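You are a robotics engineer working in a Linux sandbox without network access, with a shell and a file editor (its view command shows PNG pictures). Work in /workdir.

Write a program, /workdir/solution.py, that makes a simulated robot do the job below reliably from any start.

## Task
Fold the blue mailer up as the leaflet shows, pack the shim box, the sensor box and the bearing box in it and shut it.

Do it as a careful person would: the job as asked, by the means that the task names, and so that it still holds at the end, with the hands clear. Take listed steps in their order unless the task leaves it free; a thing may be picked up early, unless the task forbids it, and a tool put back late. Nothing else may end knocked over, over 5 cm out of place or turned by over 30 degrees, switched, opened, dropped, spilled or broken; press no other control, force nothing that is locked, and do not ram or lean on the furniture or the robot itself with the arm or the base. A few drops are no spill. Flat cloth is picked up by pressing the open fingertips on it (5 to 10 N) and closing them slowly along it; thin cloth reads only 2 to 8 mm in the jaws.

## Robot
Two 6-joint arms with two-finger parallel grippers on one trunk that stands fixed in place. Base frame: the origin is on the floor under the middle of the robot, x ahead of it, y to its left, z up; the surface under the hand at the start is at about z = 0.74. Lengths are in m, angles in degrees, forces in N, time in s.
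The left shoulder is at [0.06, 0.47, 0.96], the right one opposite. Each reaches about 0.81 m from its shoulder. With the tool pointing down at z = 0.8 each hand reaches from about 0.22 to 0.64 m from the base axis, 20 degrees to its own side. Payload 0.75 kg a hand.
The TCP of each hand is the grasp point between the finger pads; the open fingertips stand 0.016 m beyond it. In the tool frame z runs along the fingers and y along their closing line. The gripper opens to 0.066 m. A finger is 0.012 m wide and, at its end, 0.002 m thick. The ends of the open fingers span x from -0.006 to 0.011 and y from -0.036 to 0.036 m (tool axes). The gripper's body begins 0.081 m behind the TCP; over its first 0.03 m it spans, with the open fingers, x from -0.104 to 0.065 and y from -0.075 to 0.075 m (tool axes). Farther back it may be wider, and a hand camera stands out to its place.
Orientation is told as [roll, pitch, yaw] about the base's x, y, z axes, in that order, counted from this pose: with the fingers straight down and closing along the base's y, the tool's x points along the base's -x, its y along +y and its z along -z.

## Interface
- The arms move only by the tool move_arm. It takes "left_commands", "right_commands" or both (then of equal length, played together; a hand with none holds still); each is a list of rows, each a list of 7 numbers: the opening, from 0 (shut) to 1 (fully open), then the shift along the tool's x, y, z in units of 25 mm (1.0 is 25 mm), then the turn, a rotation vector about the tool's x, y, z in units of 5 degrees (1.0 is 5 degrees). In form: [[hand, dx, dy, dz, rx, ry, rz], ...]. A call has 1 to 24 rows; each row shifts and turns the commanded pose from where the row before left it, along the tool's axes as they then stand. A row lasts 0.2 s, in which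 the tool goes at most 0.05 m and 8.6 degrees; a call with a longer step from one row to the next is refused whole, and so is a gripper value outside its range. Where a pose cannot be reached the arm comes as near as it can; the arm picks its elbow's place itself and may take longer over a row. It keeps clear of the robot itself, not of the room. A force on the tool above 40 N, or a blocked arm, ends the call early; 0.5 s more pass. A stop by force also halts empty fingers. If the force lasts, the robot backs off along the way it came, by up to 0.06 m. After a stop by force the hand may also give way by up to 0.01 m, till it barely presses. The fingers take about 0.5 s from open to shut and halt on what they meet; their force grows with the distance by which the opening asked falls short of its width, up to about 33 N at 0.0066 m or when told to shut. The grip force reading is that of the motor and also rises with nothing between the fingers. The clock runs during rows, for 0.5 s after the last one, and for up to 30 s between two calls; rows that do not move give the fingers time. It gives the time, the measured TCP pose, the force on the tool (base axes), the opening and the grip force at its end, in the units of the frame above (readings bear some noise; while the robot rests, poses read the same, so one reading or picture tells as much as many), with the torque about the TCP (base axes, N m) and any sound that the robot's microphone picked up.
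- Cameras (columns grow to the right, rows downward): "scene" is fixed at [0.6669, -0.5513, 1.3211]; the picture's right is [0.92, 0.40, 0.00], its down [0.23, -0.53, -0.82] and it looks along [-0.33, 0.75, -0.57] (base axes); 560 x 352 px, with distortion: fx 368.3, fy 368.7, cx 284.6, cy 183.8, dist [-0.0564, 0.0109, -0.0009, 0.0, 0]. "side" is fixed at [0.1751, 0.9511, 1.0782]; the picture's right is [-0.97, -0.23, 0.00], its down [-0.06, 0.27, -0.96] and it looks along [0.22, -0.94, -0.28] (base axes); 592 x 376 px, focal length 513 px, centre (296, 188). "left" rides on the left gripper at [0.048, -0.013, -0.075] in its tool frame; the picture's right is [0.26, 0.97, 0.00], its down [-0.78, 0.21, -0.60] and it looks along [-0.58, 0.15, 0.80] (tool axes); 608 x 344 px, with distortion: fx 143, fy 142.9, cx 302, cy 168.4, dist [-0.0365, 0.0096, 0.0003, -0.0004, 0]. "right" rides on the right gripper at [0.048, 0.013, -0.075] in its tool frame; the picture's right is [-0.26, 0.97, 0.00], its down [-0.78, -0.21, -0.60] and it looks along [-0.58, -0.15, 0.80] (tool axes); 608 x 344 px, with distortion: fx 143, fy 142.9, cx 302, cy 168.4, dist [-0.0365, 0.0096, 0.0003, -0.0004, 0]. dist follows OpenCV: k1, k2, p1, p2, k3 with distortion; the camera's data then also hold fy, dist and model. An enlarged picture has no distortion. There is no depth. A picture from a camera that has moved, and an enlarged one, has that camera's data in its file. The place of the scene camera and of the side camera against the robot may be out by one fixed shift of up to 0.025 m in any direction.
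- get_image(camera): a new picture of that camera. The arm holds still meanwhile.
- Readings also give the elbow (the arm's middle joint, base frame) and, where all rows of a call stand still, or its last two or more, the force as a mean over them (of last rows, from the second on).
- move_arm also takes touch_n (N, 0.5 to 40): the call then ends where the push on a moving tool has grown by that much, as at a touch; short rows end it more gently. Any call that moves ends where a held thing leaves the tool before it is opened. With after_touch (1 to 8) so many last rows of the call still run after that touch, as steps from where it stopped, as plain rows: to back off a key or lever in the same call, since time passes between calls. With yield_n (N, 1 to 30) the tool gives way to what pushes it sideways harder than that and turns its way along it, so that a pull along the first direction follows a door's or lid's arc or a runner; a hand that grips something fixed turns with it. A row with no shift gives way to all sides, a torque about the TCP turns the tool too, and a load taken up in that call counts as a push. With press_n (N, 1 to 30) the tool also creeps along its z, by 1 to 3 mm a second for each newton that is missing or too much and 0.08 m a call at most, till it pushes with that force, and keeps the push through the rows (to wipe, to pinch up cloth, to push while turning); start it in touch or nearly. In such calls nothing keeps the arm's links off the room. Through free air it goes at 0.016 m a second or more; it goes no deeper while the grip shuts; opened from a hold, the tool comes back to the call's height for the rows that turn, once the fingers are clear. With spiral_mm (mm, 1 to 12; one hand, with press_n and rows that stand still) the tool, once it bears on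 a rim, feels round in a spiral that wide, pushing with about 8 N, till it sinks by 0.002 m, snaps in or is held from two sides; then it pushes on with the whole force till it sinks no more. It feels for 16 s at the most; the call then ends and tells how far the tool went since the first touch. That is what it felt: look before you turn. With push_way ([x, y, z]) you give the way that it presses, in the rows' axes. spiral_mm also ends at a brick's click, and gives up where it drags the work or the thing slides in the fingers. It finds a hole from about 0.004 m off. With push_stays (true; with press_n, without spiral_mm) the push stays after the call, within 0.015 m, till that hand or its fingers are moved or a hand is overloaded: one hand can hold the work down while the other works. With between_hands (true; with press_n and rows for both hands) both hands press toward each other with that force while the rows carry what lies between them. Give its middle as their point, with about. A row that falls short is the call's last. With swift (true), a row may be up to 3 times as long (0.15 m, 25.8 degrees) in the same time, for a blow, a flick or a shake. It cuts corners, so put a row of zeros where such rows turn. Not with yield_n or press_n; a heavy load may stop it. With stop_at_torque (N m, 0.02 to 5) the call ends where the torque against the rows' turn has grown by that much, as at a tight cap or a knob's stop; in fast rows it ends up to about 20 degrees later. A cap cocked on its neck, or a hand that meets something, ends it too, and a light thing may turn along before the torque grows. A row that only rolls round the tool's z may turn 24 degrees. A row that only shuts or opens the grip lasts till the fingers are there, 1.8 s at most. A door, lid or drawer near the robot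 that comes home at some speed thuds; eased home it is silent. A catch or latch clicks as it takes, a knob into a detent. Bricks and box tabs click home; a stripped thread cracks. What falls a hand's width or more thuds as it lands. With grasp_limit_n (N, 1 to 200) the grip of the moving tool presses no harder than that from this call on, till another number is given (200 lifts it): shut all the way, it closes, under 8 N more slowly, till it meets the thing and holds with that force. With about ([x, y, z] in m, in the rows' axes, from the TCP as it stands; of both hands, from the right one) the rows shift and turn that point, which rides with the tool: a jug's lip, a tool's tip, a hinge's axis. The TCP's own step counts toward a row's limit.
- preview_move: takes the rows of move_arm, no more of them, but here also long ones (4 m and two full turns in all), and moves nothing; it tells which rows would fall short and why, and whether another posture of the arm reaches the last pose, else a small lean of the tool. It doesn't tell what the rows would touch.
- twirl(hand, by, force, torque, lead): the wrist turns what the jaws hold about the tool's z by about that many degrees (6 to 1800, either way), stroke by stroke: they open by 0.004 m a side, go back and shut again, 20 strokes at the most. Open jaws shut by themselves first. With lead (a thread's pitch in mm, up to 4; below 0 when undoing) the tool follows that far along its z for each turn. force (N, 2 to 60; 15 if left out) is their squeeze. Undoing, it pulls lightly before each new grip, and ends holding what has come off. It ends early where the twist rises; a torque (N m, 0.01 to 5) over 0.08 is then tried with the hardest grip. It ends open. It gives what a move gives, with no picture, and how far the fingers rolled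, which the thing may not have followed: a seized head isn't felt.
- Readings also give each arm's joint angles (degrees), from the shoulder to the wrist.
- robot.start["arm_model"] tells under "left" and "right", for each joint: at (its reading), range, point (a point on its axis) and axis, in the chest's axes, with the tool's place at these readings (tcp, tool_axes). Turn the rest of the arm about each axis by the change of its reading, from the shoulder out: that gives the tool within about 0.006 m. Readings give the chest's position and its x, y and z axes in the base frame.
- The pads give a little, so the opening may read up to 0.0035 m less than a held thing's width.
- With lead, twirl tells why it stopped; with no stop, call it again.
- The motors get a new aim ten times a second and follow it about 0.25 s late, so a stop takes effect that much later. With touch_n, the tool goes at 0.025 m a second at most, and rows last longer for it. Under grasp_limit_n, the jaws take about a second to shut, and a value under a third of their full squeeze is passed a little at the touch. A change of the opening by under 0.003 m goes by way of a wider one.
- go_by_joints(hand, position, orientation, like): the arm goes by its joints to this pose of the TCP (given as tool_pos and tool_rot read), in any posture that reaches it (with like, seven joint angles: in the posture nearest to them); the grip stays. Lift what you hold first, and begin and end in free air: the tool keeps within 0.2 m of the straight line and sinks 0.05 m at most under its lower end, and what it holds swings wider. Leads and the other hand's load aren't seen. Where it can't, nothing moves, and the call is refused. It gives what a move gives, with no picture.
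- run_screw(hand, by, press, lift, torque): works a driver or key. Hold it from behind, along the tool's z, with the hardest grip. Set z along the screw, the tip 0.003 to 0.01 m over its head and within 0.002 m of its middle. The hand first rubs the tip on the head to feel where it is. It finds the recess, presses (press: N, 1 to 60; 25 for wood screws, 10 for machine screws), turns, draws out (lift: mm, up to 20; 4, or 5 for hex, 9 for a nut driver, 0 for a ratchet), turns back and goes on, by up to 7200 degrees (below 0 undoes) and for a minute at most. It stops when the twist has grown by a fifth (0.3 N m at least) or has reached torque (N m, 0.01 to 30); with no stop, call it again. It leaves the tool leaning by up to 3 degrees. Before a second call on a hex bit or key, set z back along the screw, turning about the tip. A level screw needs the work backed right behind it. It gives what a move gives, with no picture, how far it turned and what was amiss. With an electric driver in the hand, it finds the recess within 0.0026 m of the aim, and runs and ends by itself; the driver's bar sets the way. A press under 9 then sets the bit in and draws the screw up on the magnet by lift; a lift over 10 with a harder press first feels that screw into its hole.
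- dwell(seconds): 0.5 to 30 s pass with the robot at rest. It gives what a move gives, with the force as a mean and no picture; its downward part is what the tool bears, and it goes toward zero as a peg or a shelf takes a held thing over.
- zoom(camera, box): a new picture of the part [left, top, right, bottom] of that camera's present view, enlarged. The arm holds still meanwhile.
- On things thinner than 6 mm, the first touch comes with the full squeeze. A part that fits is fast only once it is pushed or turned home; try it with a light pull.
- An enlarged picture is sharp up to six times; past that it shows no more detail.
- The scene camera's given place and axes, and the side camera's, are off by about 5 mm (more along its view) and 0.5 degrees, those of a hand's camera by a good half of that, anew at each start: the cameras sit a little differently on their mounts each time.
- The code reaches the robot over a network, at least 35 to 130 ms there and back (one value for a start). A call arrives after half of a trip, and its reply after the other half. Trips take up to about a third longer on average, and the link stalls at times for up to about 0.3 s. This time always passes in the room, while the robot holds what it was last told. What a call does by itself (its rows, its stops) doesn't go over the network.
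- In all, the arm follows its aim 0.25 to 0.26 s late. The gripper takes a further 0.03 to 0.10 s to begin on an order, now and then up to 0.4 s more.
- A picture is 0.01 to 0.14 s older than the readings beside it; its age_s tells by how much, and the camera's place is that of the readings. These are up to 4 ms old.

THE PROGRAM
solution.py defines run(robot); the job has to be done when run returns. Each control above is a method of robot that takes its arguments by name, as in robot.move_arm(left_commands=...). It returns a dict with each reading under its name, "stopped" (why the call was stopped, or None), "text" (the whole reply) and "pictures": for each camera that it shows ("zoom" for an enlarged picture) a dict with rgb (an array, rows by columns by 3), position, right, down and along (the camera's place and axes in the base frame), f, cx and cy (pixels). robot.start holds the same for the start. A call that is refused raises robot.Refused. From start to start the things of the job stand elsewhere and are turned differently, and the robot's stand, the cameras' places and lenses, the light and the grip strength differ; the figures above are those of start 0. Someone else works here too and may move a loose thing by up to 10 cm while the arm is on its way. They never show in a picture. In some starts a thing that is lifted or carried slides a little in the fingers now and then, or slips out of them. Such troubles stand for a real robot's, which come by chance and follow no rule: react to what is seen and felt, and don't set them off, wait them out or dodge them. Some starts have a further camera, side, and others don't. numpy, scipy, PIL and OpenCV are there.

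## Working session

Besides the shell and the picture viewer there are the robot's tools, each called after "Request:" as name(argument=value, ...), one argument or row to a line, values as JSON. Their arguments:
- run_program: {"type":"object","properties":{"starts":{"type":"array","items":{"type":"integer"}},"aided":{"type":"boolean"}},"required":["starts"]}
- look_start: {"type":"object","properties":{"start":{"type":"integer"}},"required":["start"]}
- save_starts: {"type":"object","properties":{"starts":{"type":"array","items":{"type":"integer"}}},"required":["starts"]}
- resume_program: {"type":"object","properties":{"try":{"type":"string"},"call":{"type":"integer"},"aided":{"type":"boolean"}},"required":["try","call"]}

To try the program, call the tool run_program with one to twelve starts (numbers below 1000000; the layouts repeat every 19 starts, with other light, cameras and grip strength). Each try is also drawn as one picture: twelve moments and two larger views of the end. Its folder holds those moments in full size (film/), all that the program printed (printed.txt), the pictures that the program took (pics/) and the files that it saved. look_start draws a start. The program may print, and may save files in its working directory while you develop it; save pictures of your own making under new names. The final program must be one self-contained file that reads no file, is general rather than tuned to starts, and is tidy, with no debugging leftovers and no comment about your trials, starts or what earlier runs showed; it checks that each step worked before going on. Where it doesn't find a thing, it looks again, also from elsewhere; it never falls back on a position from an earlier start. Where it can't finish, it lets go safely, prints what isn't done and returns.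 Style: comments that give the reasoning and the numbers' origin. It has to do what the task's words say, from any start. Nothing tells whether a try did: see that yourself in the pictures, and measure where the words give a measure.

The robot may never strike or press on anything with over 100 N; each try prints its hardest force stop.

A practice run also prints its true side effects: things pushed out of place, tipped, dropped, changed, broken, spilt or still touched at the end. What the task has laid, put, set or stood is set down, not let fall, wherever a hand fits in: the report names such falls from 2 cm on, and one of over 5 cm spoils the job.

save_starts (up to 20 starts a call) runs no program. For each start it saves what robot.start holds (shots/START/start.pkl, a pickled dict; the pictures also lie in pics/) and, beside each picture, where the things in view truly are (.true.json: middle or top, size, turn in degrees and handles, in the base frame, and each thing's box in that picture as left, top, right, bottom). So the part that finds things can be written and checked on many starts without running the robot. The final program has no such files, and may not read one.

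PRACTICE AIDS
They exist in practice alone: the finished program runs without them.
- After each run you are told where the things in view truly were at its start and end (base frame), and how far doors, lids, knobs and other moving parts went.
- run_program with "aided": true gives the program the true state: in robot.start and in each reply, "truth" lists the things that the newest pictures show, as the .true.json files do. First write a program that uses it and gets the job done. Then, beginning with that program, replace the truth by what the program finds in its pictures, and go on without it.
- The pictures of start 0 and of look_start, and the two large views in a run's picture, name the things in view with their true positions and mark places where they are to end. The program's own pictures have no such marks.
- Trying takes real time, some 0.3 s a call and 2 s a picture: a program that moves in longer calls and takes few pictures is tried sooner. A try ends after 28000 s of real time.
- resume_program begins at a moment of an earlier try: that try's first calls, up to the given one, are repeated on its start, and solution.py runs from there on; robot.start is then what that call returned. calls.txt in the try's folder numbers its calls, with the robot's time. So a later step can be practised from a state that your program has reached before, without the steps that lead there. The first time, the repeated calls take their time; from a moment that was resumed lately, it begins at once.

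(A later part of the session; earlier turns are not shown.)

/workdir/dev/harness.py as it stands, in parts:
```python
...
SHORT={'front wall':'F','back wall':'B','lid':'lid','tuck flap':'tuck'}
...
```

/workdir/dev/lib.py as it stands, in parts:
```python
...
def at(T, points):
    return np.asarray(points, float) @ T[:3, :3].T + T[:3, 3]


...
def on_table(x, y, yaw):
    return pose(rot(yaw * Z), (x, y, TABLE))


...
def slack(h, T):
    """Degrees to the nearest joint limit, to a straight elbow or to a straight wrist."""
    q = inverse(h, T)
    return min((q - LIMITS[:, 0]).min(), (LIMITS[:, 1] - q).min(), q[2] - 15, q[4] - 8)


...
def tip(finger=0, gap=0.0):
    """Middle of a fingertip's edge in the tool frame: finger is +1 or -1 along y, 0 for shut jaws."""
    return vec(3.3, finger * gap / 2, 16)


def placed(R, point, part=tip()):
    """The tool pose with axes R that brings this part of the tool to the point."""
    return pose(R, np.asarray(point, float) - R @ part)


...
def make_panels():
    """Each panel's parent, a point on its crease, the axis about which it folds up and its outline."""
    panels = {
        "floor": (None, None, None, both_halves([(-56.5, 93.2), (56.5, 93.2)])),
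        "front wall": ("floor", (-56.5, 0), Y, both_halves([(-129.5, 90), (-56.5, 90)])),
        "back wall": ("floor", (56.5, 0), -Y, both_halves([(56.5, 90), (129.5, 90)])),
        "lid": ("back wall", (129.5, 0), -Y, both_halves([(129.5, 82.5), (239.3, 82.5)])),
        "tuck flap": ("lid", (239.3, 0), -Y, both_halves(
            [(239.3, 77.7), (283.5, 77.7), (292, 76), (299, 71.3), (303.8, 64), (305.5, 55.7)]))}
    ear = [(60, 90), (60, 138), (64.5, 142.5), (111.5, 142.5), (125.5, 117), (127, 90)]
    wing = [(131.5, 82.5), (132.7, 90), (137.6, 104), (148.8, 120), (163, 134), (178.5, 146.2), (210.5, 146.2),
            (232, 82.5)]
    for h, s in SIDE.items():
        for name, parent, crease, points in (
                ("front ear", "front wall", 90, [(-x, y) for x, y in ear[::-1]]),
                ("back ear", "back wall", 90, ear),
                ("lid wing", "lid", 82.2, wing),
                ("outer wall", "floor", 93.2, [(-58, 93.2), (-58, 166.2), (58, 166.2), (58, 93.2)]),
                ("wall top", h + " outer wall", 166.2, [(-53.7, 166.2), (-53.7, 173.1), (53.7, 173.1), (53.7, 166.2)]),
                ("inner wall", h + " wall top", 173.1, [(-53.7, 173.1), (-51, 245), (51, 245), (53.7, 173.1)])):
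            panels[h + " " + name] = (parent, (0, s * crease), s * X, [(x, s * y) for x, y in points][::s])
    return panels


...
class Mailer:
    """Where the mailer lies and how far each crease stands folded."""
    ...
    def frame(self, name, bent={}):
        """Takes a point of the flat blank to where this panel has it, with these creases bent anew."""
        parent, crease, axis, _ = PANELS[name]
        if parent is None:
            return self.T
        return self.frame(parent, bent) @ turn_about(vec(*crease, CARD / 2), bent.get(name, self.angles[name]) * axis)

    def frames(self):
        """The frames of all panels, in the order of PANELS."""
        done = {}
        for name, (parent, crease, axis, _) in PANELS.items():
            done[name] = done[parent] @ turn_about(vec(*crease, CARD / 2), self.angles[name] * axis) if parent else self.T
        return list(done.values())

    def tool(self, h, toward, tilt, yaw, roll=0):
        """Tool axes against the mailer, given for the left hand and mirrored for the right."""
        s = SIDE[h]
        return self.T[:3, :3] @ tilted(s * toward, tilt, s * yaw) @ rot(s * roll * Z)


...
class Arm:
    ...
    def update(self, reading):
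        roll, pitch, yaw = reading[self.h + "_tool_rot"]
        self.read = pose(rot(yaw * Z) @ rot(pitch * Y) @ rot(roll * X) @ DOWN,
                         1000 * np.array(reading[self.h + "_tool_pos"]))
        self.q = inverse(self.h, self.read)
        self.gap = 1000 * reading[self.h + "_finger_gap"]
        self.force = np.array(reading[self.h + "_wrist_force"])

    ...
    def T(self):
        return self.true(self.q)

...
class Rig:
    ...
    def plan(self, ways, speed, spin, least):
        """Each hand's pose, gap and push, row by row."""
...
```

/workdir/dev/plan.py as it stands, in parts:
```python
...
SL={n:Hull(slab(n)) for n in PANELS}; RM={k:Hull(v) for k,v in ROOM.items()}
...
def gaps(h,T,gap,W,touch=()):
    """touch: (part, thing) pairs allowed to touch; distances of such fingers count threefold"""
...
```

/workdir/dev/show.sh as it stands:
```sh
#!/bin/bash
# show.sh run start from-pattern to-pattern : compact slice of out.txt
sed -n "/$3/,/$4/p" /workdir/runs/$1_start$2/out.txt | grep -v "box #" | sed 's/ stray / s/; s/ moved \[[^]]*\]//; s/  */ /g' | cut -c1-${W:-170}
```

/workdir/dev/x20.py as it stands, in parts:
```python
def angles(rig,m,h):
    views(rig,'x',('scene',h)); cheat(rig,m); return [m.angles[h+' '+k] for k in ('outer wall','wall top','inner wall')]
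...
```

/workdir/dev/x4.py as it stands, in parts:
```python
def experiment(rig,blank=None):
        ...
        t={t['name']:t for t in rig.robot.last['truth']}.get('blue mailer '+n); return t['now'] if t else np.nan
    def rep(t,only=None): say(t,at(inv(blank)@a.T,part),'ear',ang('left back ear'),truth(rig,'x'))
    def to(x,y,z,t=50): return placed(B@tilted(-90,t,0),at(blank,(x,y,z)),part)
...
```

```bash
cd /workdir && for s in 19 21 25 26 28 29 31 32 33; do echo "== $s"; grep -E "^  (ready|entered|taken over|let go|pressed|pinched)" runs/078_start$s/out.txt | sed -E 's/#[0-9]+ t[0-9]+ //; s/ Lwing.*//' | cut -c1-130; done; grep -h "STAGE.*([1-3])" runs/078_*/out.txt
```

```text
== 19
  pinched 2.0 l[83 73 205] e[-1 -1 0] r[18 -90 77] e[0 2 1] M(401,6,1 y-3 t0) F=84 B=85 lid=-4 tuck=0
  ready l[-22 73 138] e[-2 -2 1] r[18 -90 77] e[0 2 1] M(402,6,1 y-3 t0) lid=46 tuck=106
  entered l[-47 74 97] e[-4 -3 0] r[18 -90 77] e[1 2 0] M(402,6,0 y-3 t0)
  taken over l[-50 74 95] e[-1 -2 2] r[-26 -15 115] e[-3 1 -2] M(401,6,0 y-3 t0) F=84 lid=67 tuck=101
  let go l[-49 158 126] e[-1 -1 1] r[-27 -16 114] e[2 -2 -1] M(397,10,0 y-3 t0) F=83 lid=67 tuck=100
  pressed l[-51 158 128] e[1 -1 0] r[-33 -20 75] e[0 2 0] M(397,10,0 y-3 t0) F=83 B=90 lid=92 tuck=87 Rwing=102
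== 21
  pinched 1.8 l[82 71 206] e[0 0 -1] r[20 -89 79] e[0 2 0] M(397,3,1 y4 t0) F=84 B=84 lid=-3 tuck=1
  ready l[-25 70 137] e[3 1 2] r[20 -89 80] e[0 2 0] M(397,3,1 y3 t0) lid=47 tuck=103
  entered l[-48 70 98] e[-2 0 -1] r[20 -90 80] e[1 2 0] M(397,3,0 y3 t0)
  taken over l[-50 70 96] e[0 0 1] r[-26 -15 116] e[-2 0 -3] M(397,3,0 y3 t0) F=84 lid=66 tuck=101
  let go l[-53 153 126] e[1 0 1] r[-23 -18 114] e[2 -2 -1] M(390,7,0 y1 t0) F=83 lid=68 tuck=99
  pressed l[-54 153 128] e[2 0 -1] r[-30 -25 75] e[0 3 0] M(390,8,0 y1 t0) F=83 B=89 lid=93 tuck=86 Rwing=102
== 25
  pinched 2.0 l[83 70 206] e[0 0 0] r[20 -91 77] e[1 2 1] M(400,14,0 y1 t0) F=84 B=85 lid=-4 tuck=1
  ready l[-25 70 137] e[3 0 2] r[20 -91 77] e[1 2 1] M(401,14,1 y0 t0) lid=49 tuck=100
  entered l[-48 70 98] e[-4 -1 -1] r[20 -91 77] e[1 2 1] M(401,14,0 y0 t0)
  taken over l[-48 70 95] e[-1 -2 1] r[-26 -16 115] e[-2 -1 -3] M(400,15,0 y0 t0) F=84 lid=69 tuck=99
  let go l[-52 152 127] e[0 -1 1] r[-25 -21 114] e[2 -2 -1] M(395,20,0 y-1 t0) F=83 lid=70 tuck=97
  pressed l[-53 152 128] e[0 -2 -1] r[-33 -25 75] e[2 1 -1] M(396,21,0 y-1 t0) F=83 B=88 lid=94 tuck=85 Rwing=102
== 26
  pinched 1.9 l[83 73 207] e[0 0 -2] r[22 -91 77] e[1 2 1] M(412,-1,1 y0 t0) F=84 B=86 lid=-6 tuck=1
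  ready l[-24 73 137] e[2 -1 2] r[22 -91 77] e[1 3 0] M(413,-1,0 y0 t0) lid=46 tuck=106
  entered l[-48 73 94] e[-2 -3 3] r[22 -91 77] e[1 3 0] M(413,-1,0 y0 t0)
  taken over l[-49 73 92] e[-1 -3 5] r[-29 -16 112] e[1 1 1] M(413,0,0 y0 t0) F=84 lid=70 tuck=99
  let go l[-52 163 125] e[-2 -3 2] r[-30 -16 111] e[2 1 1] M(412,-1,0 y0 t0) F=83 lid=71 tuck=98
  pressed l[-53 163 127] e[-1 -3 0] r[-37 -18 74] e[1 3 0] M(413,0,0 y0 t0) F=83 B=89 lid=94 tuck=86 Rwing=102
== 28
  pinched 1.9 l[82 71 205] e[0 0 0] r[19 -91 77] e[0 2 0] M(397,5,1 y-1 t0) F=84 B=85 lid=-3 tuck=1
  ready l[-26 70 135] e[3 0 3] r[19 -90 76] e[0 2 0] M(398,5,1 y-2 t0) lid=49 tuck=101
  entered l[-48 70 97] e[-3 0 0] r[19 -91 77] e[1 2 0] M(398,5,0 y-2 t0)
  taken over l[-48 70 95] e[-2 -1 1] r[-26 -16 114] e[-3 0 -1] M(397,5,0 y-1 t0) F=84 lid=68 tuck=100
  let go l[-57 146 125] e[0 0 2] r[-20 -26 112] e[0 0 0] M(391,14,0 y-6 t0) F=83 lid=69 tuck=98
  pressed l[-58 147 127] e[1 0 0] r[-27 -29 74] e[-1 2 0] M(391,14,0 y-6 t0) F=83 B=89 lid=94 tuck=86 Rwing=102
== 29
  pinched 1.8 l[81 72 205] e[-1 0 0] r[20 -90 77] e[0 2 0] M(404,1,0 y2 t0) F=84 B=86 lid=-5 tuck=2
  ready l[-26 72 135] e[3 0 3] r[20 -90 77] e[1 2 0] M(404,0,1 y1 t0) lid=44 tuck=105
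  entered l[-50 71 97] e[0 -1 0] r[20 -90 78] e[1 2 0] M(404,1,0 y2 t0)
  taken over l[-51 71 94] e[3 -2 2] r[-24 -15 116] e[-4 -1 -3] M(402,2,0 y2 t0) F=84 lid=65 tuck=102
  let go l[-51 156 125] e[1 -1 3] r[-23 -16 114] e[2 -3 -1] M(397,5,0 y0 t0) F=83 lid=67 tuck=100
  pressed l[-52 156 126] e[2 -1 1] r[-30 -23 75] e[0 2 0] M(397,5,0 y0 t0) F=83 B=90 lid=92 tuck=87 Rwing=102
== 31
  pinched 1.8 l[81 72 206] e[0 0 0] r[21 -89 79] e[0 2 0] M(399,2,1 y0 t0) F=84 B=86 lid=-4 tuck=1
  ready l[-25 71 136] e[2 0 2] r[20 -89 79] e[0 2 0] M(401,2,0 y-1 t0) lid=48 tuck=103
  entered l[-48 71 96] e[-4 -1 1] r[20 -89 79] e[0 2 0] M(401,2,0 y-1 t0)
  taken over l[-48 71 95] e[-2 -2 2] r[-26 -16 114] e[-3 1 -2] M(400,2,0 y0 t0) F=84 lid=68 tuck=101
  let go l[-55 152 123] e[-1 -1 4] r[-22 -22 112] e[1 -1 1] M(394,8,0 y-3 t0) F=83 lid=69 tuck=98
  pressed l[-55 153 125] e[0 -2 3] r[-29 -26 75] e[-1 3 -1] M(394,8,0 y-3 t0) F=83 B=89 lid=93 tuck=86 Rwing=102
== 32
  pinched 2.0 l[82 72 205] e[0 -1 0] r[20 -90 78] e[1 2 0] M(401,-1,0 y-1 t0) F=84 B=84 lid=-2 tuck=1
  ready l[-23 71 136] e[1 0 2] r[19 -90 78] e[1 3 0] M(401,-1,1 y-1 t0) lid=48 tuck=103
  entered l[-47 71 98] e[-4 0 -1] r[19 -90 78] e[1 3 0] M(401,-1,0 y-1 t0)
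  taken over l[-48 71 95] e[-1 0 2] r[-27 -15 115] e[-1 1 -2] M(400,-1,0 y-1 t0) F=84 lid=67 tuck=100
  let go l[-51 154 125] e[0 1 2] r[-25 -18 113] e[4 -1 0] M(394,4,0 y-3 t0) F=83 lid=69 tuck=99
  pressed l[-53 153 127] e[1 1 0] r[-30 -23 75] e[0 2 0] M(395,4,0 y-3 t0) F=83 B=89 lid=93 tuck=86 Rwing=102
== 33
  pinched 1.9 l[81 71 205] e[1 1 0] r[19 -90 77] e[1 2 1] M(411,1,1 y0 t0) F=85 B=86 lid=-4 tuck=0
  ready l[-25 71 135] e[2 1 3] r[19 -90 77] e[1 3 1] M(412,0,1 y-1 t0) lid=47 tuck=102
  entered l[-48 71 98] e[-4 0 -2] r[19 -90 77] e[1 3 1] M(412,0,0 y-1 t0)
  taken over l[-49 71 96] e[-1 0 1] r[-26 -14 115] e[-3 -1 -3] M(411,1,0 y-1 t0) F=84 lid=66 tuck=102
  let go l[-51 152 126] e[-1 0 1] r[-24 -17 113] e[4 -4 -1] M(403,7,0 y-3 t0) F=83 lid=69 tuck=99
  pressed l[-53 152 128] e[1 0 -1] r[-29 -25 75] e[1 2 -1] M(404,8,0 y-3 t0) F=83 B=89 lid=93 tuck=86 Rwing=102
STAGE the left ears in (1) #298 t519 at(407,7,2)
STAGE the left ears in (1) #355 t602 at(409,7,-1)
STAGE the right ears in (1) #445 t786 at(410,9,0)
STAGE the right ears in (1) #338 t601 at(418,1,-1)
STAGE the bearing box packed (1) #529 t974 at(414,11,3)
STAGE the bearing box packed (2) #555 t1010 at(413,11,3)
STAGE the bearing box packed (3) #573 t1036 at(414,11,3)
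STAGE the back wall raised (1) #45 t59 at(291,149,-28)
STAGE the left ears in (1) #307 t557 at(404,6,4)
STAGE the left ears in (1) #312 t546 at(403,9,3)
```

```bash
cd /workdir && for s in 19 21 25 26 28 29 30 31 32 33; do echo "== $s $(grep -c 'lifted' runs/078_start$s/out.txt) catches: $(grep -E '^  held [0-9]+ ' runs/078_start$s/out.txt | awk '{printf $2" "}') ends: $(grep -E '^  end ' runs/078_start$s/out.txt | awk '{printf $2" "}') | $(grep STAGE runs/078_start$s/out.txt | grep -o 'at(.*' | tr -d '\n' | sed 's/at//g')"; grep -E "^  swept" runs/078_start$s/out.txt | sed -E 's/.*l\[[^]]*\] e(\[[^]]*\]) r\[[^]]*\] e(\[[^]]*\]) M\([^)]*\)/\1\2/' | cut -c1-50 | head -4 | tr '\n' '|'; echo; grep -E "^  down gap" runs/078_start$s/out.txt | sed -E 's/.*M\([^)]*\)//' | tr '\n' '|'; echo;  grep "seen #" runs/078_start$s/out.txt | awk '{if($4>m)m=$4} END{print "max stray",m}'; done
```

```text
== 19 2 catches: 32 32 32 32  ends: 0 6 15 0 6 13  | (281,150,-21)(407,5,-2)(400,8,2)(409,4,1)(414,4,-3)(414,3,-3)(413,5,-2)(415,4,-2)(415,7,-2)(415,6,-2)(414,7,-1)(414,7,-1)(409,2,-2)(403,6,-3)
[2 3 0][0 0 1] F=90 B=81 Lfe=115 Lbe=-15|[-2 0 -1][1 1 0] F=86 B=91 Lfe=102 Lbe=106|[0 0 0][6 -2 1] F=91 B=86 Rfe=112 Rbe=-20|[0 -1 0][-1 0 -1] F=83 B=89 Rfe=102 Rbe=104|
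 F=84 B=84 Lout=90 Ltop=80 Lin=100| F=84 Rout=90 Rtop=80 Rin=100|
max stray 0.13
== 21 2 catches: 32 32 32 32  ends: 0 6 12 0 5 14  | (238,34,0)(410,4,1)(404,6,4)(406,5,2)(413,6,-1)(407,7,2)(405,6,2)(404,5,2)(406,4,2)(407,7,3)(408,7,3)(406,8,3)(406,8,3)(400,1,3)(392,1,3)
[3 1 1][0 1 1] F=90 B=81 Lfe=110 Lbe=-13|[-21 -18 -1][1 1 1] F=85 B=93 Lfe=102 Lbe=46|[-20 -16 -1][3 1 1] F=85 B=93 Lfe=102 Lbe=44|[-20 -15 0][4 1 1] F=85 B=94 Lfe=102 Lbe=40|
 F=84 B=84 Lout=90 Ltop=80 Lin=100| F=84 B=84 Rout=90 Rtop=80 Rin=100|
max stray 0.10
== 25 2 catches: 32 32 32 32  ends: 0 1 12 0 5 14  | (280,7,38)(406,4,1)(401,5,3)(405,5,1)(413,7,-3)(409,7,-1)(410,8,-1)(410,9,0)(411,8,0)(412,7,0)(413,9,0)(413,9,0)(411,10,1)(411,10,1)(405,6,1)(400,10,1)
[2 2 1][0 0 1] F=89 B=81 Lfe=112 Lbe=-13|[-21 -18 -2][1 1 1] F=86 B=93 Lfe=102 Lbe=46|[-20 -17 -2][1 1 1] F=86 B=93 Lfe=102 Lbe=46|[-20 -16 -2][2 0 1] F=86 B=93 Lfe=102 Lbe=43|
 F=86 B=84 Lout=90 Ltop=80 Lin=100| F=85 Rout=90 Rtop=80 Rin=100|
max stray 0.12
== 26 2 catches: 32 32 32 32  ends: 0 6 14 1 7 14  | (266,51,-8)(409,4,-0)(402,7,4)(407,1,3)(418,1,-2)(416,-1,-2)(418,1,-1)(419,1,0)(422,-1,-0)(425,-3,-0)(426,-3,-0)(422,-2,1)(423,-2,1)(418,-6,0)(413,-4,1)
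[4 4 0][1 1 1] F=90 B=81 Lfe=116 Lbe=-17|[1 3 -1][2 2 0] F=84 B=89 Lfe=102 Lbe=107|[0 -1 0][3 -4 -1] F=90 B=86 Rfe=114 Rbe=-20|[0 -1 0][-4 0 -1] F=86 B=88 Rfe=102 Rbe=106|
 F=86 Lout=90 Ltop=80 Lin=100| F=85 Rout=90 Rtop=81 Rin=100|
max stray 0.07
== 28 2 catches: 32 32 32  ends: 1 11 0 5 12  | (294,92,-13)(408,4,-0)(401,6,3)(407,2,4)(412,4,-1)(411,2,-1)(409,3,-1)(409,1,-2)(410,2,-2)(410,1,-2)(409,2,-1)(409,2,-1)(401,-1,-2)(394,1,-2)
[4 4 0][1 0 1] F=90 B=81 Lfe=115 Lbe=-14|[-1 1 -1][1 1 1] F=84 B=91 Lfe=102 Lbe=103|[1 -1 1][6 -2 1] F=90 B=85 Rfe=111 Rbe=-16|[1 -1 1][-1 0 -2] F=83 B=90 Rfe=102 Rbe=104|
 F=84 B=84 Lout=90 Ltop=80 Lin=100| F=84 Rout=90 Rtop=80 Rin=100|
max stray 0.10
== 29 2 catches: 32 32 32 32  ends: 0 3 12 1 10 13  | (262,-87,6)(408,5,2)(402,8,6)(409,5,4)(418,6,-0)(417,6,-0)(414,7,-0)(414,5,-1)(416,6,-0)(416,5,-0)(411,8,2)(411,7,2)(406,2,2)(402,5,2)
[3 3 0][0 1 0] F=88 B=80 Lfe=111 Lbe=-16|[1 3 0][1 1 1] F=84 B=91 Lfe=101 Lbe=106|[1 0 1][3 -2 0] F=88 B=86 Rfe=110 Rbe=-20|[2 -1 1][-2 -1 -1] F=86 B=90 Rfe=102 Rbe=106|
 F=86 B=86 Lout=90 Ltop=80 Lin=100| F=85 Rout=90 Rtop=80 Rin=100|
max stray 0.07
== 30 2 catches: 32 32 32 32  ends: 0 8 15 0 6 13  | (287,51,-3)(406,5,2)(402,7,4)(408,5,5)(414,6,1)(415,6,1)(414,8,1)(414,6,1)(415,11,2)(416,10,2)(414,11,3)(414,11,3)(413,11,3)(414,11,3)
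[3 4 -2][0 0 0] F=89 B=80 Lfe=112 Lbe=-12|[-2 2 -1][0 0 0] F=84 B=87 Lfe=102 Lbe=102|[1 0 1][4 -2 0] F=90 B=85 Rfe=112 Rbe=-16|[1 -1 1][-1 0 0] F=84 B=86 Rfe=102 Rbe=102|
 F=84 B=84 Lout=90 Ltop=80 Lin=100| F=84 Rout=90 Rtop=80 Rin=100|
max stray 0.09
== 31 2 catches: 32 32 32 32  ends: 1 9 18 0 5 14  | (236,157,13)(406,5,4)(402,7,6)(404,3,4)(410,4,-0)(410,3,-0)(410,3,-0)(410,1,-1)(411,2,-1)(411,3,-0)(408,4,1)(408,4,1)(403,0,1)(397,4,1)
[4 4 -1][0 0 1] F=90 B=79 Lfe=117 Lbe=-11|[-2 0 -1][0 1 1] F=84 B=88 Lfe=103 Lbe=102|[0 0 1][4 -3 -1] F=89 B=84 Rfe=115 Rbe=-15|[0 0 1][-1 -1 -1] F=86 B=88 Rfe=102 Rbe=106|
 F=85 B=85 Lout=90 Ltop=81 Lin=100| F=85 Rout=90 Rtop=80 Rin=100|
max stray 0.07
== 32 2 catches: 32 32 32  ends: 1 4 13 0 12  | (291,149,-28)(291,149,-28)(407,5,0)(402,9,4)(405,4,4)(412,5,1)(404,6,4)(404,6,5)(402,7,5)(403,5,4)(403,5,4)(403,6,5)(401,6,5)(401,6,5)(395,-0,4)(389,1,4)
[2 3 0][0 1 0] F=89 B=82 Lfe=112 Lbe=-14|[-23 -17 -3][1 2 0] F=83 B=94 Lfe=102 Lbe=40|[-21 -14 -1][4 1 0] F=83 B=94 Lfe=102 Lbe=39|[-20 -13 -3][5 1 1] F=83 B=94 Lfe=102 Lbe=34|
 F=84 B=84 Lout=90 Ltop=80 Lin=100| F=84 Rout=90 Rtop=80 Rin=100|
max stray 0.08
== 33 2 catches: 32 32 32 32  ends: 1 0 11 0 4 12  | (336,41,-8)(407,7,-0)(401,9,3)(403,5,2)(410,7,-2)(403,9,3)(402,8,3)(402,9,3)(404,8,3)(405,10,3)(405,10,3)(403,11,4)(404,11,4)(396,8,3)(391,11,4)
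[2 3 0][0 0 1] F=88 B=80 Lfe=113 Lbe=-12|[-22 -18 -4][1 2 1] F=84 B=94 Lfe=102 Lbe=40|[-19 -16 -3][4 1 1] F=84 B=94 Lfe=102 Lbe=39|[-18 -15 -2][5 0 1] F=84 B=94 Lfe=102 Lbe=33|
 F=86 B=85 Lout=90 Ltop=80 Lin=100| F=85 Rout=90 Rtop=80 Rin=100|
max stray 0.14
```

```bash
cd /workdir && for s in 21 32; do W=150 dev/show.sh 078 $s "STAGE the left ears in (0)" "STAGE the right ears" ; done; W=150 dev/show.sh 078 19 "STAGE the left ears in (0)" "STAGE the right ears"; W=150 dev/show.sh 078 26 "STAGE the right ears in (0)" "STAGE the left wall";  W=150 dev/show.sh 078 25 "STAGE the right ears in (0)" "STAGE the left wall"
```

```text
STAGE the left ears in (0) #248 t408 at(413,6,-1)
 seen #258 s0.03 met 159 err [-0.2 -0.7 -0. ] 
 swept #263 t432 l[-27 84 43] e[3 1 1] r[-2 -27 5] e[0 1 1] M(416,7,0 y-1 t0) F=90 B=81 Lfe=110 Lbe=-13
 held gap 8 #265 t442 l[-56 55 40] e[2 -1 1] r[-3 -27 5] e[0 1 1] M(416,7,0 y-1 t0) F=87 B=81 Lfe=172 Lbe=-13
 seen #270 s0.02 met 165 err [ 0. -0.4 0.1] 
 paused #274 t466 l[40 126 41] e[-2 -3 2] r[-3 -27 5] e[1 1 1] M(416,6,0 y-1 t0) F=85 B=92 Lfe=102 Lbe=29
 paused #276 t471 l[35 121 41] e[-3 -5 2] r[-2 -27 5] e[1 1 1] M(416,6,0 y-1 t0) F=85 B=94 Lfe=102 Lbe=38
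 swept #277 t473 l[45 104 45] e[-21 -18 -1] r[-3 -27 5] e[1 1 1] M(416,6,0 y-1 t0) F=85 B=93 Lfe=102 Lbe=46
 paused #280 t482 l[45 122 41] e[-1 0 2] r[-2 -27 4] e[3 1 1] M(414,7,0 y0 t0) F=85 B=86 Lfe=102 Lbe=33
 paused #282 t487 l[38 116 41] e[-1 -1 2] r[-2 -27 4] e[3 1 1] M(414,7,0 y0 t0) F=85 B=90 Lfe=102 Lbe=43
 swept #283 t489 l[48 101 45] e[-20 -16 -1] r[-2 -27 4] e[3 1 1] M(414,7,0 y0 t0) F=85 B=93 Lfe=102 Lbe=44
 paused #286 t498 l[48 120 41] e[0 0 2] r[-2 -27 5] e[4 1 1] M(412,7,0 y1 t0) F=85 B=85 Lfe=102 Lbe=31
 paused #288 t503 l[41 113 41] e[0 1 2] r[-2 -27 5] e[4 1 1] M(412,7,0 y1 t0) F=85 B=93 Lfe=102 Lbe=39
 swept #289 t505 l[52 99 44] e[-20 -15 0] r[-2 -27 5] e[4 1 1] M(412,7,0 y1 t0) F=85 B=94 Lfe=102 Lbe=40
 seen #298 s0.05 met 408 err [0.4 1. 0.1] Lbe23:-36
STAGE the left ears in (1) #298 t519 at(407,7,2)
 seen #308 s0.02 met 164 err [-0. -0.5 0. ] 
 paused #312 t541 l[37 124 41] e[1 -1 2] r[-3 -27 5] e[1 1 1] M(409,8,0 y2 t0) F=85 B=86 Lfe=102 Lbe=39
 paused #314 t547 l[31 116 42] e[1 0 1] r[-3 -27 5] e[1 1 1] M(409,8,0 y2 t0) F=85 B=93 Lfe=102 Lbe=49
 swept #315 t548 l[26 86 45] e[-2 0 -1] r[-2 -27 5] e[1 1 1] M(409,8,0 y2 t0) F=85 B=92 Lfe=102 Lbe=106
 held gap 9 #317 t560 l[56 56 38] e[-1 -1 3] r[-2 -27 5] e[1 1 1] M(409,7,0 y2 t0) F=85 B=88 Lfe=102 Lbe=172
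 seen #325 s0.03 met 407 err [0.2 1. 0.1] 
STAGE the right ears in (0) #325 t573 at(405,6,2)
STAGE the left ears in (0) #257 t442 at(412,5,1)
 seen #267 s0.02 met 162 err [-0.6 0.7 -0. ] 
 swept #272 t468 l[-26 84 44] e[2 3 0] r[-5 -26 5] e[0 1 0] M(408,4,0 y0 t0) F=89 B=82 Lfe=112 Lbe=-14
 held gap 8 #274 t479 l[-57 57 41] e[1 -2 1] r[-5 -26 5] e[0 2 0] M(409,3,0 y-1 t0) F=85 B=81 Lfe=172 Lbe=-14
 seen #279 s0.02 met 190 err [-0.1 0.9 -0.1] 
 paused #283 t503 l[40 127 40] e[-2 -3 3] r[-5 -26 5] e[0 2 0] M(409,3,0 y-1 t0) F=83 B=94 Lfe=102 Lbe=27
 paused #285 t508 l[39 125 41] e[-7 -8 2] r[-5 -26 5] e[0 2 0] M(408,3,0 y-1 t0) F=83 B=95 Lfe=102 Lbe=29
 swept #286 t510 l[48 105 47] e[-23 -17 -3] r[-5 -26 5] e[1 2 0] M(408,3,0 y0 t0) F=83 B=94 Lfe=102 Lbe=40
 paused #289 t519 l[48 123 42] e[0 -1 1] r[-5 -26 5] e[4 1 0] M(405,4,0 y2 t0) F=83 B=86 Lfe=102 Lbe=29
 paused #291 t524 l[42 115 42] e[-1 0 1] r[-5 -26 5] e[4 1 0] M(404,4,0 y2 t0) F=83 B=94 Lfe=102 Lbe=37
 swept #292 t526 l[52 100 45] e[-21 -14 -1] r[-5 -26 5] e[4 1 0] M(404,4,0 y2 t0) F=83 B=94 Lfe=102 Lbe=39
 paused #295 t535 l[50 120 41] e[2 0 2] r[-4 -26 5] e[5 0 1] M(402,5,0 y3 t0) F=83 B=87 Lfe=102 Lbe=27
 paused #297 t541 l[45 113 43] e[0 0 1] r[-5 -26 5] e[5 0 1] M(402,5,0 y3 t0) F=83 B=94 Lfe=102 Lbe=33
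 swept #298 t543 l[54 98 47] e[-20 -13 -3] r[-5 -26 5] e[5 1 1] M(403,4,0 y3 t0) F=83 B=94 Lfe=102 Lbe=34
 seen #307 s0.04 met 421 err [-0.4 0.4 0.2] Lbe19:-33
STAGE the left ears in (1) #307 t557 at(404,6,4)
 seen #317 s0.02 met 170 err [-0.4 0.7 -0. ] 
 paused #321 t580 l[39 127 41] e[-1 -3 2] r[-3 -29 5] e[0 1 0] M(401,6,0 y4 t0) F=83 B=86 Lfe=102 Lbe=37
 paused #323 t586 l[32 119 41] e[0 -2 2] r[-3 -29 5] e[0 1 0] M(401,6,0 y4 t0) F=83 B=92 Lfe=102 Lbe=48
 swept #324 t587 l[27 85 45] e[-3 1 -1] r[-3 -29 5] e[0 1 0] M(401,6,0 y4 t0) F=83 B=88 Lfe=102 Lbe=105
 held gap 8 #326 t599 l[57 56 37] e[-2 -1 4] r[-3 -29 5] e[1 2 0] M(400,5,0 y4 t0) F=83 B=88 Lfe=102 Lbe=172
 seen #334 s0.03 met 428 err [-0.1 0.5 0.1] 
STAGE the right ears in (0) #334 t612 at(404,6,5)
STAGE the left ears in (0) #257 t420 at(414,4,-3)
 seen #267 s0.08 met 187 err [-0.8 -0.8 -0.2] 
 swept #272 t444 l[-26 83 44] e[2 3 0] r[-5 -28 5] e[0 0 1] M(412,5,0 y-3 t0) F=90 B=81 Lfe=115 Lbe=-15
 held gap 8 #274 t455 l[-56 55 41] e[1 -1 1] r[-5 -28 5] e[0 1 1] M(412,5,0 y-3 t0) F=87 B=81 Lfe=172 Lbe=-15
 seen #279 s0.05 met 196 err [-0.1 -0.6 0.1] 
 paused #283 t478 l[39 126 41] e[-1 -3 2] r[-5 -28 6] e[1 1 0] M(412,5,0 y-3 t0) F=86 B=92 Lfe=102 Lbe=32
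 paused #285 t484 l[32 118 42] e[0 -2 1] r[-5 -28 6] e[1 1 0] M(412,5,0 y-3 t0) F=86 B=93 Lfe=102 Lbe=46
 swept #286 t486 l[26 86 45] e[-2 0 -1] r[-5 -28 6] e[1 1 0] M(412,5,0 y-3 t0) F=86 B=91 Lfe=102 Lbe=106
 held gap 8 #288 t496 l[56 58 40] e[-2 -3 1] r[-5 -28 5] e[1 1 1] M(412,5,0 y-3 t0) F=86 B=87 Lfe=102 Lbe=172
 seen #296 s0.06 met 424 err [-0.3 -0.2 0.1] 
STAGE the right ears in (0) #296 t510 at(414,3,-3)
STAGE the right ears in (0) #299 t511 at(416,-1,-2)
 seen #309 s0.04 met 183 err [ 0.6 1. -0. ] 
 swept #314 t535 l[-2 27 7] e[0 -1 0] r[-26 -82 45] e[3 -4 -1] M(415,3,0 y-2 t0) F=90 B=86 Rfe=114 Rbe=-20
 held gap 8 #316 t546 l[-2 27 7] e[0 -1 0] r[-56 -53 43] e[2 -1 -1] M(416,3,0 y-1 t0) F=87 B=85 Rfe=172 Rbe=-20
 seen #321 s0.03 met 172 err [ 1.2 0.4 -0.2] 
 paused #325 t569 l[-2 27 7] e[0 -1 0] r[42 -124 41] e[-3 1 1] M(415,3,0 y-1 t0) F=86 B=92 Rfe=102 Rbe=27
 paused #327 t575 l[-3 27 7] e[0 -1 0] r[34 -117 42] e[-1 1 1] M(415,3,0 y-1 t0) F=86 B=92 Rfe=102 Rbe=46
 swept #328 t577 l[-3 27 7] e[0 -1 0] r[29 -86 45] e[-4 0 -1] M(415,3,0 y-1 t0) F=86 B=88 Rfe=102 Rbe=106
 held gap 8 #330 t588 l[-2 27 7] e[-1 -3 0] r[60 -66 36] e[-8 9 5] M(417,4,0 y0 t0) F=86 B=82 Rfe=102 Rbe=172
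 seen #338 s0.05 met 390 err [ 0. 0.1 -0.1] 
STAGE the right ears in (1) #338 t601 at(418,1,-1)
 seen #348 s0.02 met 175 err [ 0.1 0.3 -0.2] Rbe102:-73
 paused #352 t623 l[-4 30 7] e[0 -1 0] r[36 -121 43] e[2 -2 0] M(418,3,0 y0 t0) F=86 B=86 Rfe=102 Rbe=102
 paused #354 t629 l[-5 30 7] e[0 -1 0] r[29 -112 44] e[3 -4 0] M(418,3,0 y0 t0) F=86 B=86 Rfe=102 Rbe=102
 swept #355 t630 l[-5 30 7] e[1 -1 0] r[23 -82 46] e[1 -4 -2] M(418,3,0 y0 t0) F=86 B=86 Rfe=102 Rbe=108
 held gap 9 #357 t641 l[-4 30 6] e[0 -2 1] r[55 -57 40] e[-2 1 1] M(418,4,0 y1 t0) F=86 B=90 Rfe=102 Rbe=172
 seen #365 s0.02 met 436 err [ 0.1 0.1 -0.1] 
STAGE the left wall latched (0) #365 t654 at(419,1,0)
STAGE the right ears in (0) #394 t676 at(410,8,-1)
 picked gap 45.1 #404 t688 l[55 432 27] e[2 1 2] r[-35 -201 151] e[-1 1 -1] M(410,12,0 y0 t0) F=85 B=85 Rfe=-17 Rbe=-16
 set gap 45.1 #407 t691 l[54 432 6] e[1 0 -2] r[-35 -201 151] e[-1 1 -1] M(410,12,0 y0 t0) F=85 B=85 Rfe=-17 Rbe=-16
 seen #416 s0.06 met 191 err [ 1.2 0.5 -0.3] 
 swept #421 t720 l[-1 27 5] e[0 -1 1] r[-28 -82 43] e[6 -3 0] M(410,12,0 y0 t0) F=90 B=84 Rfe=114 Rbe=-16
 held gap 8 #423 t731 l[-1 27 5] e[0 -1 1] r[-55 -54 40] e[2 1 1] M(410,12,0 y0 t0) F=90 B=84 Rfe=172 Rbe=-16
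 seen #428 s0.04 met 170 err [ 1.3 0.5 -0.2] 
 paused #432 t754 l[-1 27 5] e[1 -1 1] r[41 -126 41] e[-2 2 2] M(410,12,0 y0 t0) F=86 B=91 Rfe=102 Rbe=28
 paused #434 t760 l[-1 27 5] e[1 -1 1] r[35 -118 42] e[-2 2 2] M(409,12,0 y0 t0) F=86 B=92 Rfe=102 Rbe=42
 swept #435 t762 l[-1 27 5] e[1 -1 1] r[27 -86 44] e[-2 0 0] M(409,12,0 y0 t0) F=86 B=90 Rfe=102 Rbe=106
 held gap 8 #437 t772 l[-1 27 5] e[0 -2 1] r[59 -66 36] e[-6 9 5] M(411,13,0 y1 t0) F=86 B=83 Rfe=102 Rbe=172
 seen #445 s0.06 met 404 err [ 0.4 -0.4 -0. ] 
STAGE the right ears in (1) #445 t786 at(410,9,0)
 picked gap 45.1 #456 t798 l[59 431 29] e[1 0 1] r[-40 -201 152] e[2 0 -2] M(410,13,0 y1 t0) F=86 B=86 Rfe=102 Rbe=102
 set gap 45.1 #462 t804 l[61 430 7] e[1 0 -2] r[-40 -201 152] e[2 0 -2] M(410,13,0 y1 t0) F=86 B=86 Rfe=102 Rbe=102
 seen #471 s0.09 met 143 err [0.3 0.2 0.1] Rbe102:-118
 paused #475 t831 l[-4 30 5] e[0 0 0] r[34 -121 41] e[5 -2 2] M(412,11,0 y1 t0) F=86 B=84 Rfe=102 Rbe=102
 paused #477 t837 l[-4 30 5] e[0 0 0] r[28 -113 41] e[4 -3 2] M(411,12,0 y1 t0) F=86 B=84 Rfe=102 Rbe=102
 swept #478 t839 l[-3 30 5] e[0 0 0] r[22 -83 45] e[2 -4 -1] M(411,12,0 y1 t0) F=86 B=84 Rfe=102 Rbe=107
 [479] TEXT stopped in row 13 (right hand): the held thing left the tool; the commanded pose is now th
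 held gap 8 #481 t852 l[-3 30 5] e[0 0 1] r[57 -58 40] e[-2 3 1] M(411,12,0 y1 t0) F=86 B=86 Rfe=102 Rbe=172
 seen #489 s0.04 met 460 err [ 0.2 -0. 0. ] Lfe102:-4
STAGE the left wall latched (0) #489 t864 at(411,8,0)
```

```bash
cd /workdir/dev && cat dry.py near.py; ls; cat hand.py 2>/dev/null | head -70
```

```text
# dry run of solution.py with ideal arms: catches reach errors, python errors and clashes with table/plate/other arm
import sys,os,pickle,glob; sys.path.insert(0,'/workdir/dev')
import plan; from plan import *
os.makedirs('/tmp/dry',exist_ok=True); os.chdir('/tmp/dry')
G={'__name__':'x'}; exec(compile(open('/workdir/solution.py').read(),'solution.py','exec'),G)
N=int(sys.argv[1]) if len(sys.argv)>1 else 1
if G['CK']:
    last=dict(pickle.load(open(G['CK'],'rb'))['last'],text='')
else: last=start(N)
P0=pickle.load(open(G['CK'],'rb'))['start0'] if G['CK'] else last['pictures']
def dense(P): return np.vstack([P[:,None]*(1-t)+P[None]*t for t in (0,.15,.3,.5)]).reshape(-1,3)
class Fake:
    Refused=RuntimeError; start=last; rig=None; t=0; seen={}
    def reply(s):
        r=dict(last,stopped=None,text='',clock=s.t)
        for h,a in s.rig.arms.items():
            T=forward(h,a.q_aim); R=T[:3,:3]@DOWN.T
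            r[h+'_tool_pos']=list(T[:3,3]/1000); r[h+'_tool_rot']=list(np.degrees([np.arctan2(R[2,1],R[2,2]),-np.arcsin(R[2,0]),np.arctan2(R[1,0],R[0,0])])); r[h+'_finger_gap']=max(a.aim_gap,2)/1000
        return r
    def move_arm(s,**k): s.t+=.5+.2*len(k.get('left_commands',k.get('right_commands'))); return s.reply()
    def dwell(s,seconds): s.t+=seconds; return s.reply()
    def go_by_joints(s,**k): return s.reply()
    def get_image(s,camera): return dict(pictures={camera:P0.get(camera,P0['scene'])})
    def zoom(s,camera,box): return dict(pictures={'zoom':P0['scene']})
fake=Fake(); b=G['begin']
def begin(*a):
    r,st=b(*a); fake.rig=r; return r,st
G['begin']=begin; row=G['Arm'].row; worst={}; cnt=[0]
def spy(a,T,gap,push):
    o=row(a,T,gap,push); cnt[0]+=1
    if cnt[0]%3==0:
        f=sys._getframe(); ls=[]; free=False
        while f:
            if f.f_code.co_name=='move' and f.f_code.co_filename=='solution.py': free=f.f_locals['free']
            if f.f_code.co_filename=='solution.py' and f.f_code.co_name not in('move','travel','hold','let_up','settle','run'): ls.append('%s:%d'%(f.f_code.co_name,f.f_lineno))
            f=f.f_back
        other=fake.rig[OTHER[a.h]]; W={k:RM[k] for k in('table','plate')}; W.update({'o_'+k:v for k,v in arm(other.h,other.aim,other.aim_gap).items()})
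        found=[(d,x+'/'+y) for d,x,y in gaps(a.h,T,gap,W) if not(y=='table' and x[0] in 'tf' and x!='fore') and d<(4 if y=='table' else 12)]
        m=G['TR']['m']
        if free and m is not None:
            ang={G['SHORT'][k]:v for k,v in m.angles.items()}; F=frames(ang)
            found+=[(d,x+'/'+y) for d,x,y in gaps(a.h,T,gap,{n:SL[n].at(m.T@F[n]) for n in SL}) if d<(-2 if x[:3]=='tip' else 4)]
        if not any(l.startswith(('pack','park','find_box')) for l in ls): LOW.extend(p for H in arm(a.h,T,gap).values() if H.lo[2]<766 for p in dense(H.P) if p[2]<764)
        if slack(a.h,T)<5: found.append((slack(a.h,T),'slack'))
        for d,w in found: k=(ls[0],a.h,w); worst[k]=min(worst.get(k,99),d)
    return o
_cf=G['catch_flap']; G['catch_flap']=lambda rig,m,h:(_cf(rig,m,h),m.angles.update({h+' inner wall':13}))
for f in ('roll_flap','lift_ear'): G[f]=(lambda g:lambda *a,**k:g(*a,**k) or True)(G[f])
G['holds']=lambda *a:True
G['DRY']=True; G['glance']=lambda *a,**k:True; G['calibrate']=lambda rig,b:true_blank(N)
TT=true_things(N); BX={k:on_table(*1000*np.array(TT[k]['centre'][:2]),TT[k]['yaw']) for k in G['BOXES']}
G['spot_box']=lambda v,name,z=0,near=None:(BX[name] if near is None else near,1)
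G['checkpoint']=G['note_box']=G['boxes_now']=lambda *a,**k:None
_ob=G['overbend']; G['overbend']=lambda rig,m,w,a:(_ob(rig,m,w,a),m.angles.update({w:84}),setattr(m,'T',on_table(*map(float,os.environ.get('AT','425,0,0').split(','))) if w[0]=='f' else m.T))
LOW=[]
G['Arm'].row=spy; G['run'](fake)
out=open('out.txt').read() if G['_out'] else ''
if 'Traceback' in out: print(out[out.index('Traceback'):][-700:])
print(*[l for l in out.split('\n') if 'MISHAP' in l or 'DONE' in l or os.environ.get('V') and 'STAGE' in l],sep='\n'); np.save('/tmp/dry/low.npy',np.array(LOW))
by={}
for (l,h,w),v in worst.items(): by.setdefault(l+' '+h[0],[]).append((v,w))
print('dry: %.0f s'%fake.t,'; '.join(k+' '+','.join('%s %.0f'%(w,v) for v,w in sorted(x)[:3]) for k,x in by.items()))
# near.py start call... : closest pairs between the hands and the true panels
import sys; from plan import *
import re,glob,pickle; from lib import PANELS,Mailer,Arm
from lib import *
import plan
src=open('/workdir/dev/harness.py').read(); exec(src[src.index('SHORT='):src.index('def checkpoint')]); exec(src[src.index('PIV='):src.index('def aided')])
d=sys.argv[1]
if not d.startswith('/'): d=sorted(glob.glob('/workdir/runs/*_start'+d))[-1]
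L=pickle.load(open(d+'/log.pkl','rb')); want=[int(x) for x in sys.argv[2:]]
for e in L:
    if 'truth' in e['r']: M=true_mailer(e['r'])
    if e['n'] in want and 'clock' in e['r']:
        T=e['fix']@M.T; ang={SHORT[k]:v for k,v in M.angles.items()}; F=plan.frames(ang); A={}
        for h in SIDE:
            a=Arm.__new__(Arm); a.__dict__.update(e['arms'][h]); a.update(e['r']); A[h]=a
        print(e['n'],{k:round(v) for k,v in ang.items() if abs(v)>3})
        for h,a in A.items():
            o=A[OTHER[h]]; W={n:plan.SL[n].at(T@F[n]) for n in plan.SL}; W.update({k:plan.RM[k] for k in('table','plate')}); W.update({'o_'+k:v for k,v in plan.arm(o.h,o.T,o.gap).items()})
            print('  ',h[0],np.round(at(inv(T)@a.T,tip())),'g%.0f'%a.gap,', '.join('%s/%s %.0f'%(x,y,dd) for dd,x,y in sorted(plan.gaps(h,a.T,a.gap,W))[:7] if dd<12))
an3.py
an3b.py
blank0.py
catchlog.py
dry.py
e1.py
e2.py
e3.py
e4.py
e5.py
ed.py
edge.py
env1.py
fit1.py
fit2.py
fit3.py
fit4.py
fit5.py
fitf.py
fitf2.py
fitf3.py
fitf4.py
fitf5.py
fitk.py
full.py
harness.py
kin.py
lib.py
mkck.py
model.py
near.py
ov.py
p1.py
p2.py
p3.py
p4.py
p5.py
p6.py
p7.py
p8.py
p9.py
plan.py
plot.py
rig0.py
show.py
show.sh
slide.py
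surv.py
t1.py
t2.py
t3.py
tbox0.py
tbox1.py
tbox2.py
tr.py
tsurv.py
tsurv2.py
v
vis0.py
x1.py
x10.py
x11.py
x12.py
x13.py
x14.py
x15.py
x16.py
x17.py
x18.py
x19.py
x2.py
x20.py
x21.py
x22.py
x23.py
x24.py
x25.py
x26.py
x27.py
x3.py
x4.py
x5.py
x6.py
x7.py
x8.py
x9.py
```

```bash
cd /workdir/dev && cat > p10.py <<'E'
from plan import *
import plan
from lib import *
src=open('/workdir/dev/harness.py').read(); exec(src[src.index('SHORT='):src.index('def checkpoint')])
m=Mailer(on_table(412,4,0)); m.angles.update({'back wall':86,'front wall':86,'lid':-12,'left front ear':102,'right front ear':-15,'right back ear':-15})
h='left'; s=1
def test(tilt,roll,station,angle,z=-1,toward=-88):
    R=m.tool(h,toward,tilt,toward+90,roll); inner=np.sign(R[:,1]@m.frame('back wall')[:3,2])
    m.angles['left back ear']=max(angle,-15)
    f=m.frame('left back ear',{'left back ear':max(angle,0)}); T=placed(R,at(f,(station,90+43-min(max(angle,0)/10,7),z)),tip(inner,66))
    ang={SHORT[k]:v for k,v in m.angles.items()}; F=plan.frames(ang); W={n:plan.SL[n].at(m.T@F[n]) for n in plan.SL}; W.update({k:plan.RM[k] for k in('table','plate')})
    g=[(d,x,y) for d,x,y in sorted(plan.gaps(h,T,66,W)) if y!='Lbe' or x[:3] not in('tip','f+1','f-1')]
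    return 'sl%.0f '%slack(h,T)+','.join('%s/%s %.0f'%(x,y,d) for d,x,y in g[:3])
for tilt,st in ((66,96.5),(66,88),(66,82),(66,76),(60,82),(60,76),(56,76)):
    print(tilt,st,' | '.join(test(tilt,88,st,a,z) for a,z in ((-15,-17),(20,-1),(50,-1),(75,-1))))
E
python3 p10.py
```

```text
66 96.5 sl17 camera/table 16 | sl21 camera/Lin 16,camera/table 18 | sl22 camera/Lin 16,camera/table 19 | sl22 camera/Lin 17,camera/table 20,bracket/Lwing 23
66 88 sl16 camera/table 8 | sl19 camera/Lin 7,camera/table 10 | sl21 camera/Lin 8,camera/table 11 | sl21 camera/Lin 8,camera/table 11,bracket/Lwing 16
66 82 sl15 camera/table 2,tip+1/table 19,tip-1/table 21 | sl19 camera/Lin 1,camera/table 4,tip-1/Lout 20 | sl20 camera/Lin 2,camera/table 5,bracket/Lwing 20 | sl20 camera/Lin 2,camera/table 5,bracket/Lwing 12
66 76 sl14 camera/table -4,tip+1/table 13,tip-1/table 15 | sl18 camera/table -2,camera/Lin -2,tip-1/Lout 14 | sl19 camera/Lin -4,camera/table -1,tip-1/Lout 16 | sl19 camera/Lin -4,camera/table -1,bracket/Lwing 7
60 82 sl17 camera/table 12,tip+1/table 20,tip-1/table 22 | sl21 camera/Lin 12,camera/table 15,tip-1/Lout 21 | sl23 camera/Lin 13,bracket/Lwing 15,camera/table 16 | sl23 bracket/Lwing 8,camera/Lin 13,camera/table 16
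60 76 sl17 camera/table 6,tip+1/table 14,tip-1/table 16 | sl20 camera/Lin 6,camera/table 9,tip-1/Lout 15 | sl22 camera/Lin 7,camera/table 10,bracket/Lwing 10 | sl22 bracket/Lwing 3,camera/Lin 7,camera/table 10
56 76 sl18 camera/table 14,tip+1/table 14,bracket/Lwing 14 | sl22 bracket/Lwing 13,camera/Lin 13,tip-1/Lout 15 | sl23 bracket/Lwing 7,camera/Lin 14,tip-1/Lout 16 | sl23 bracket/Lwing 1,camera/Lin 14,tip-1/Lout 16
```

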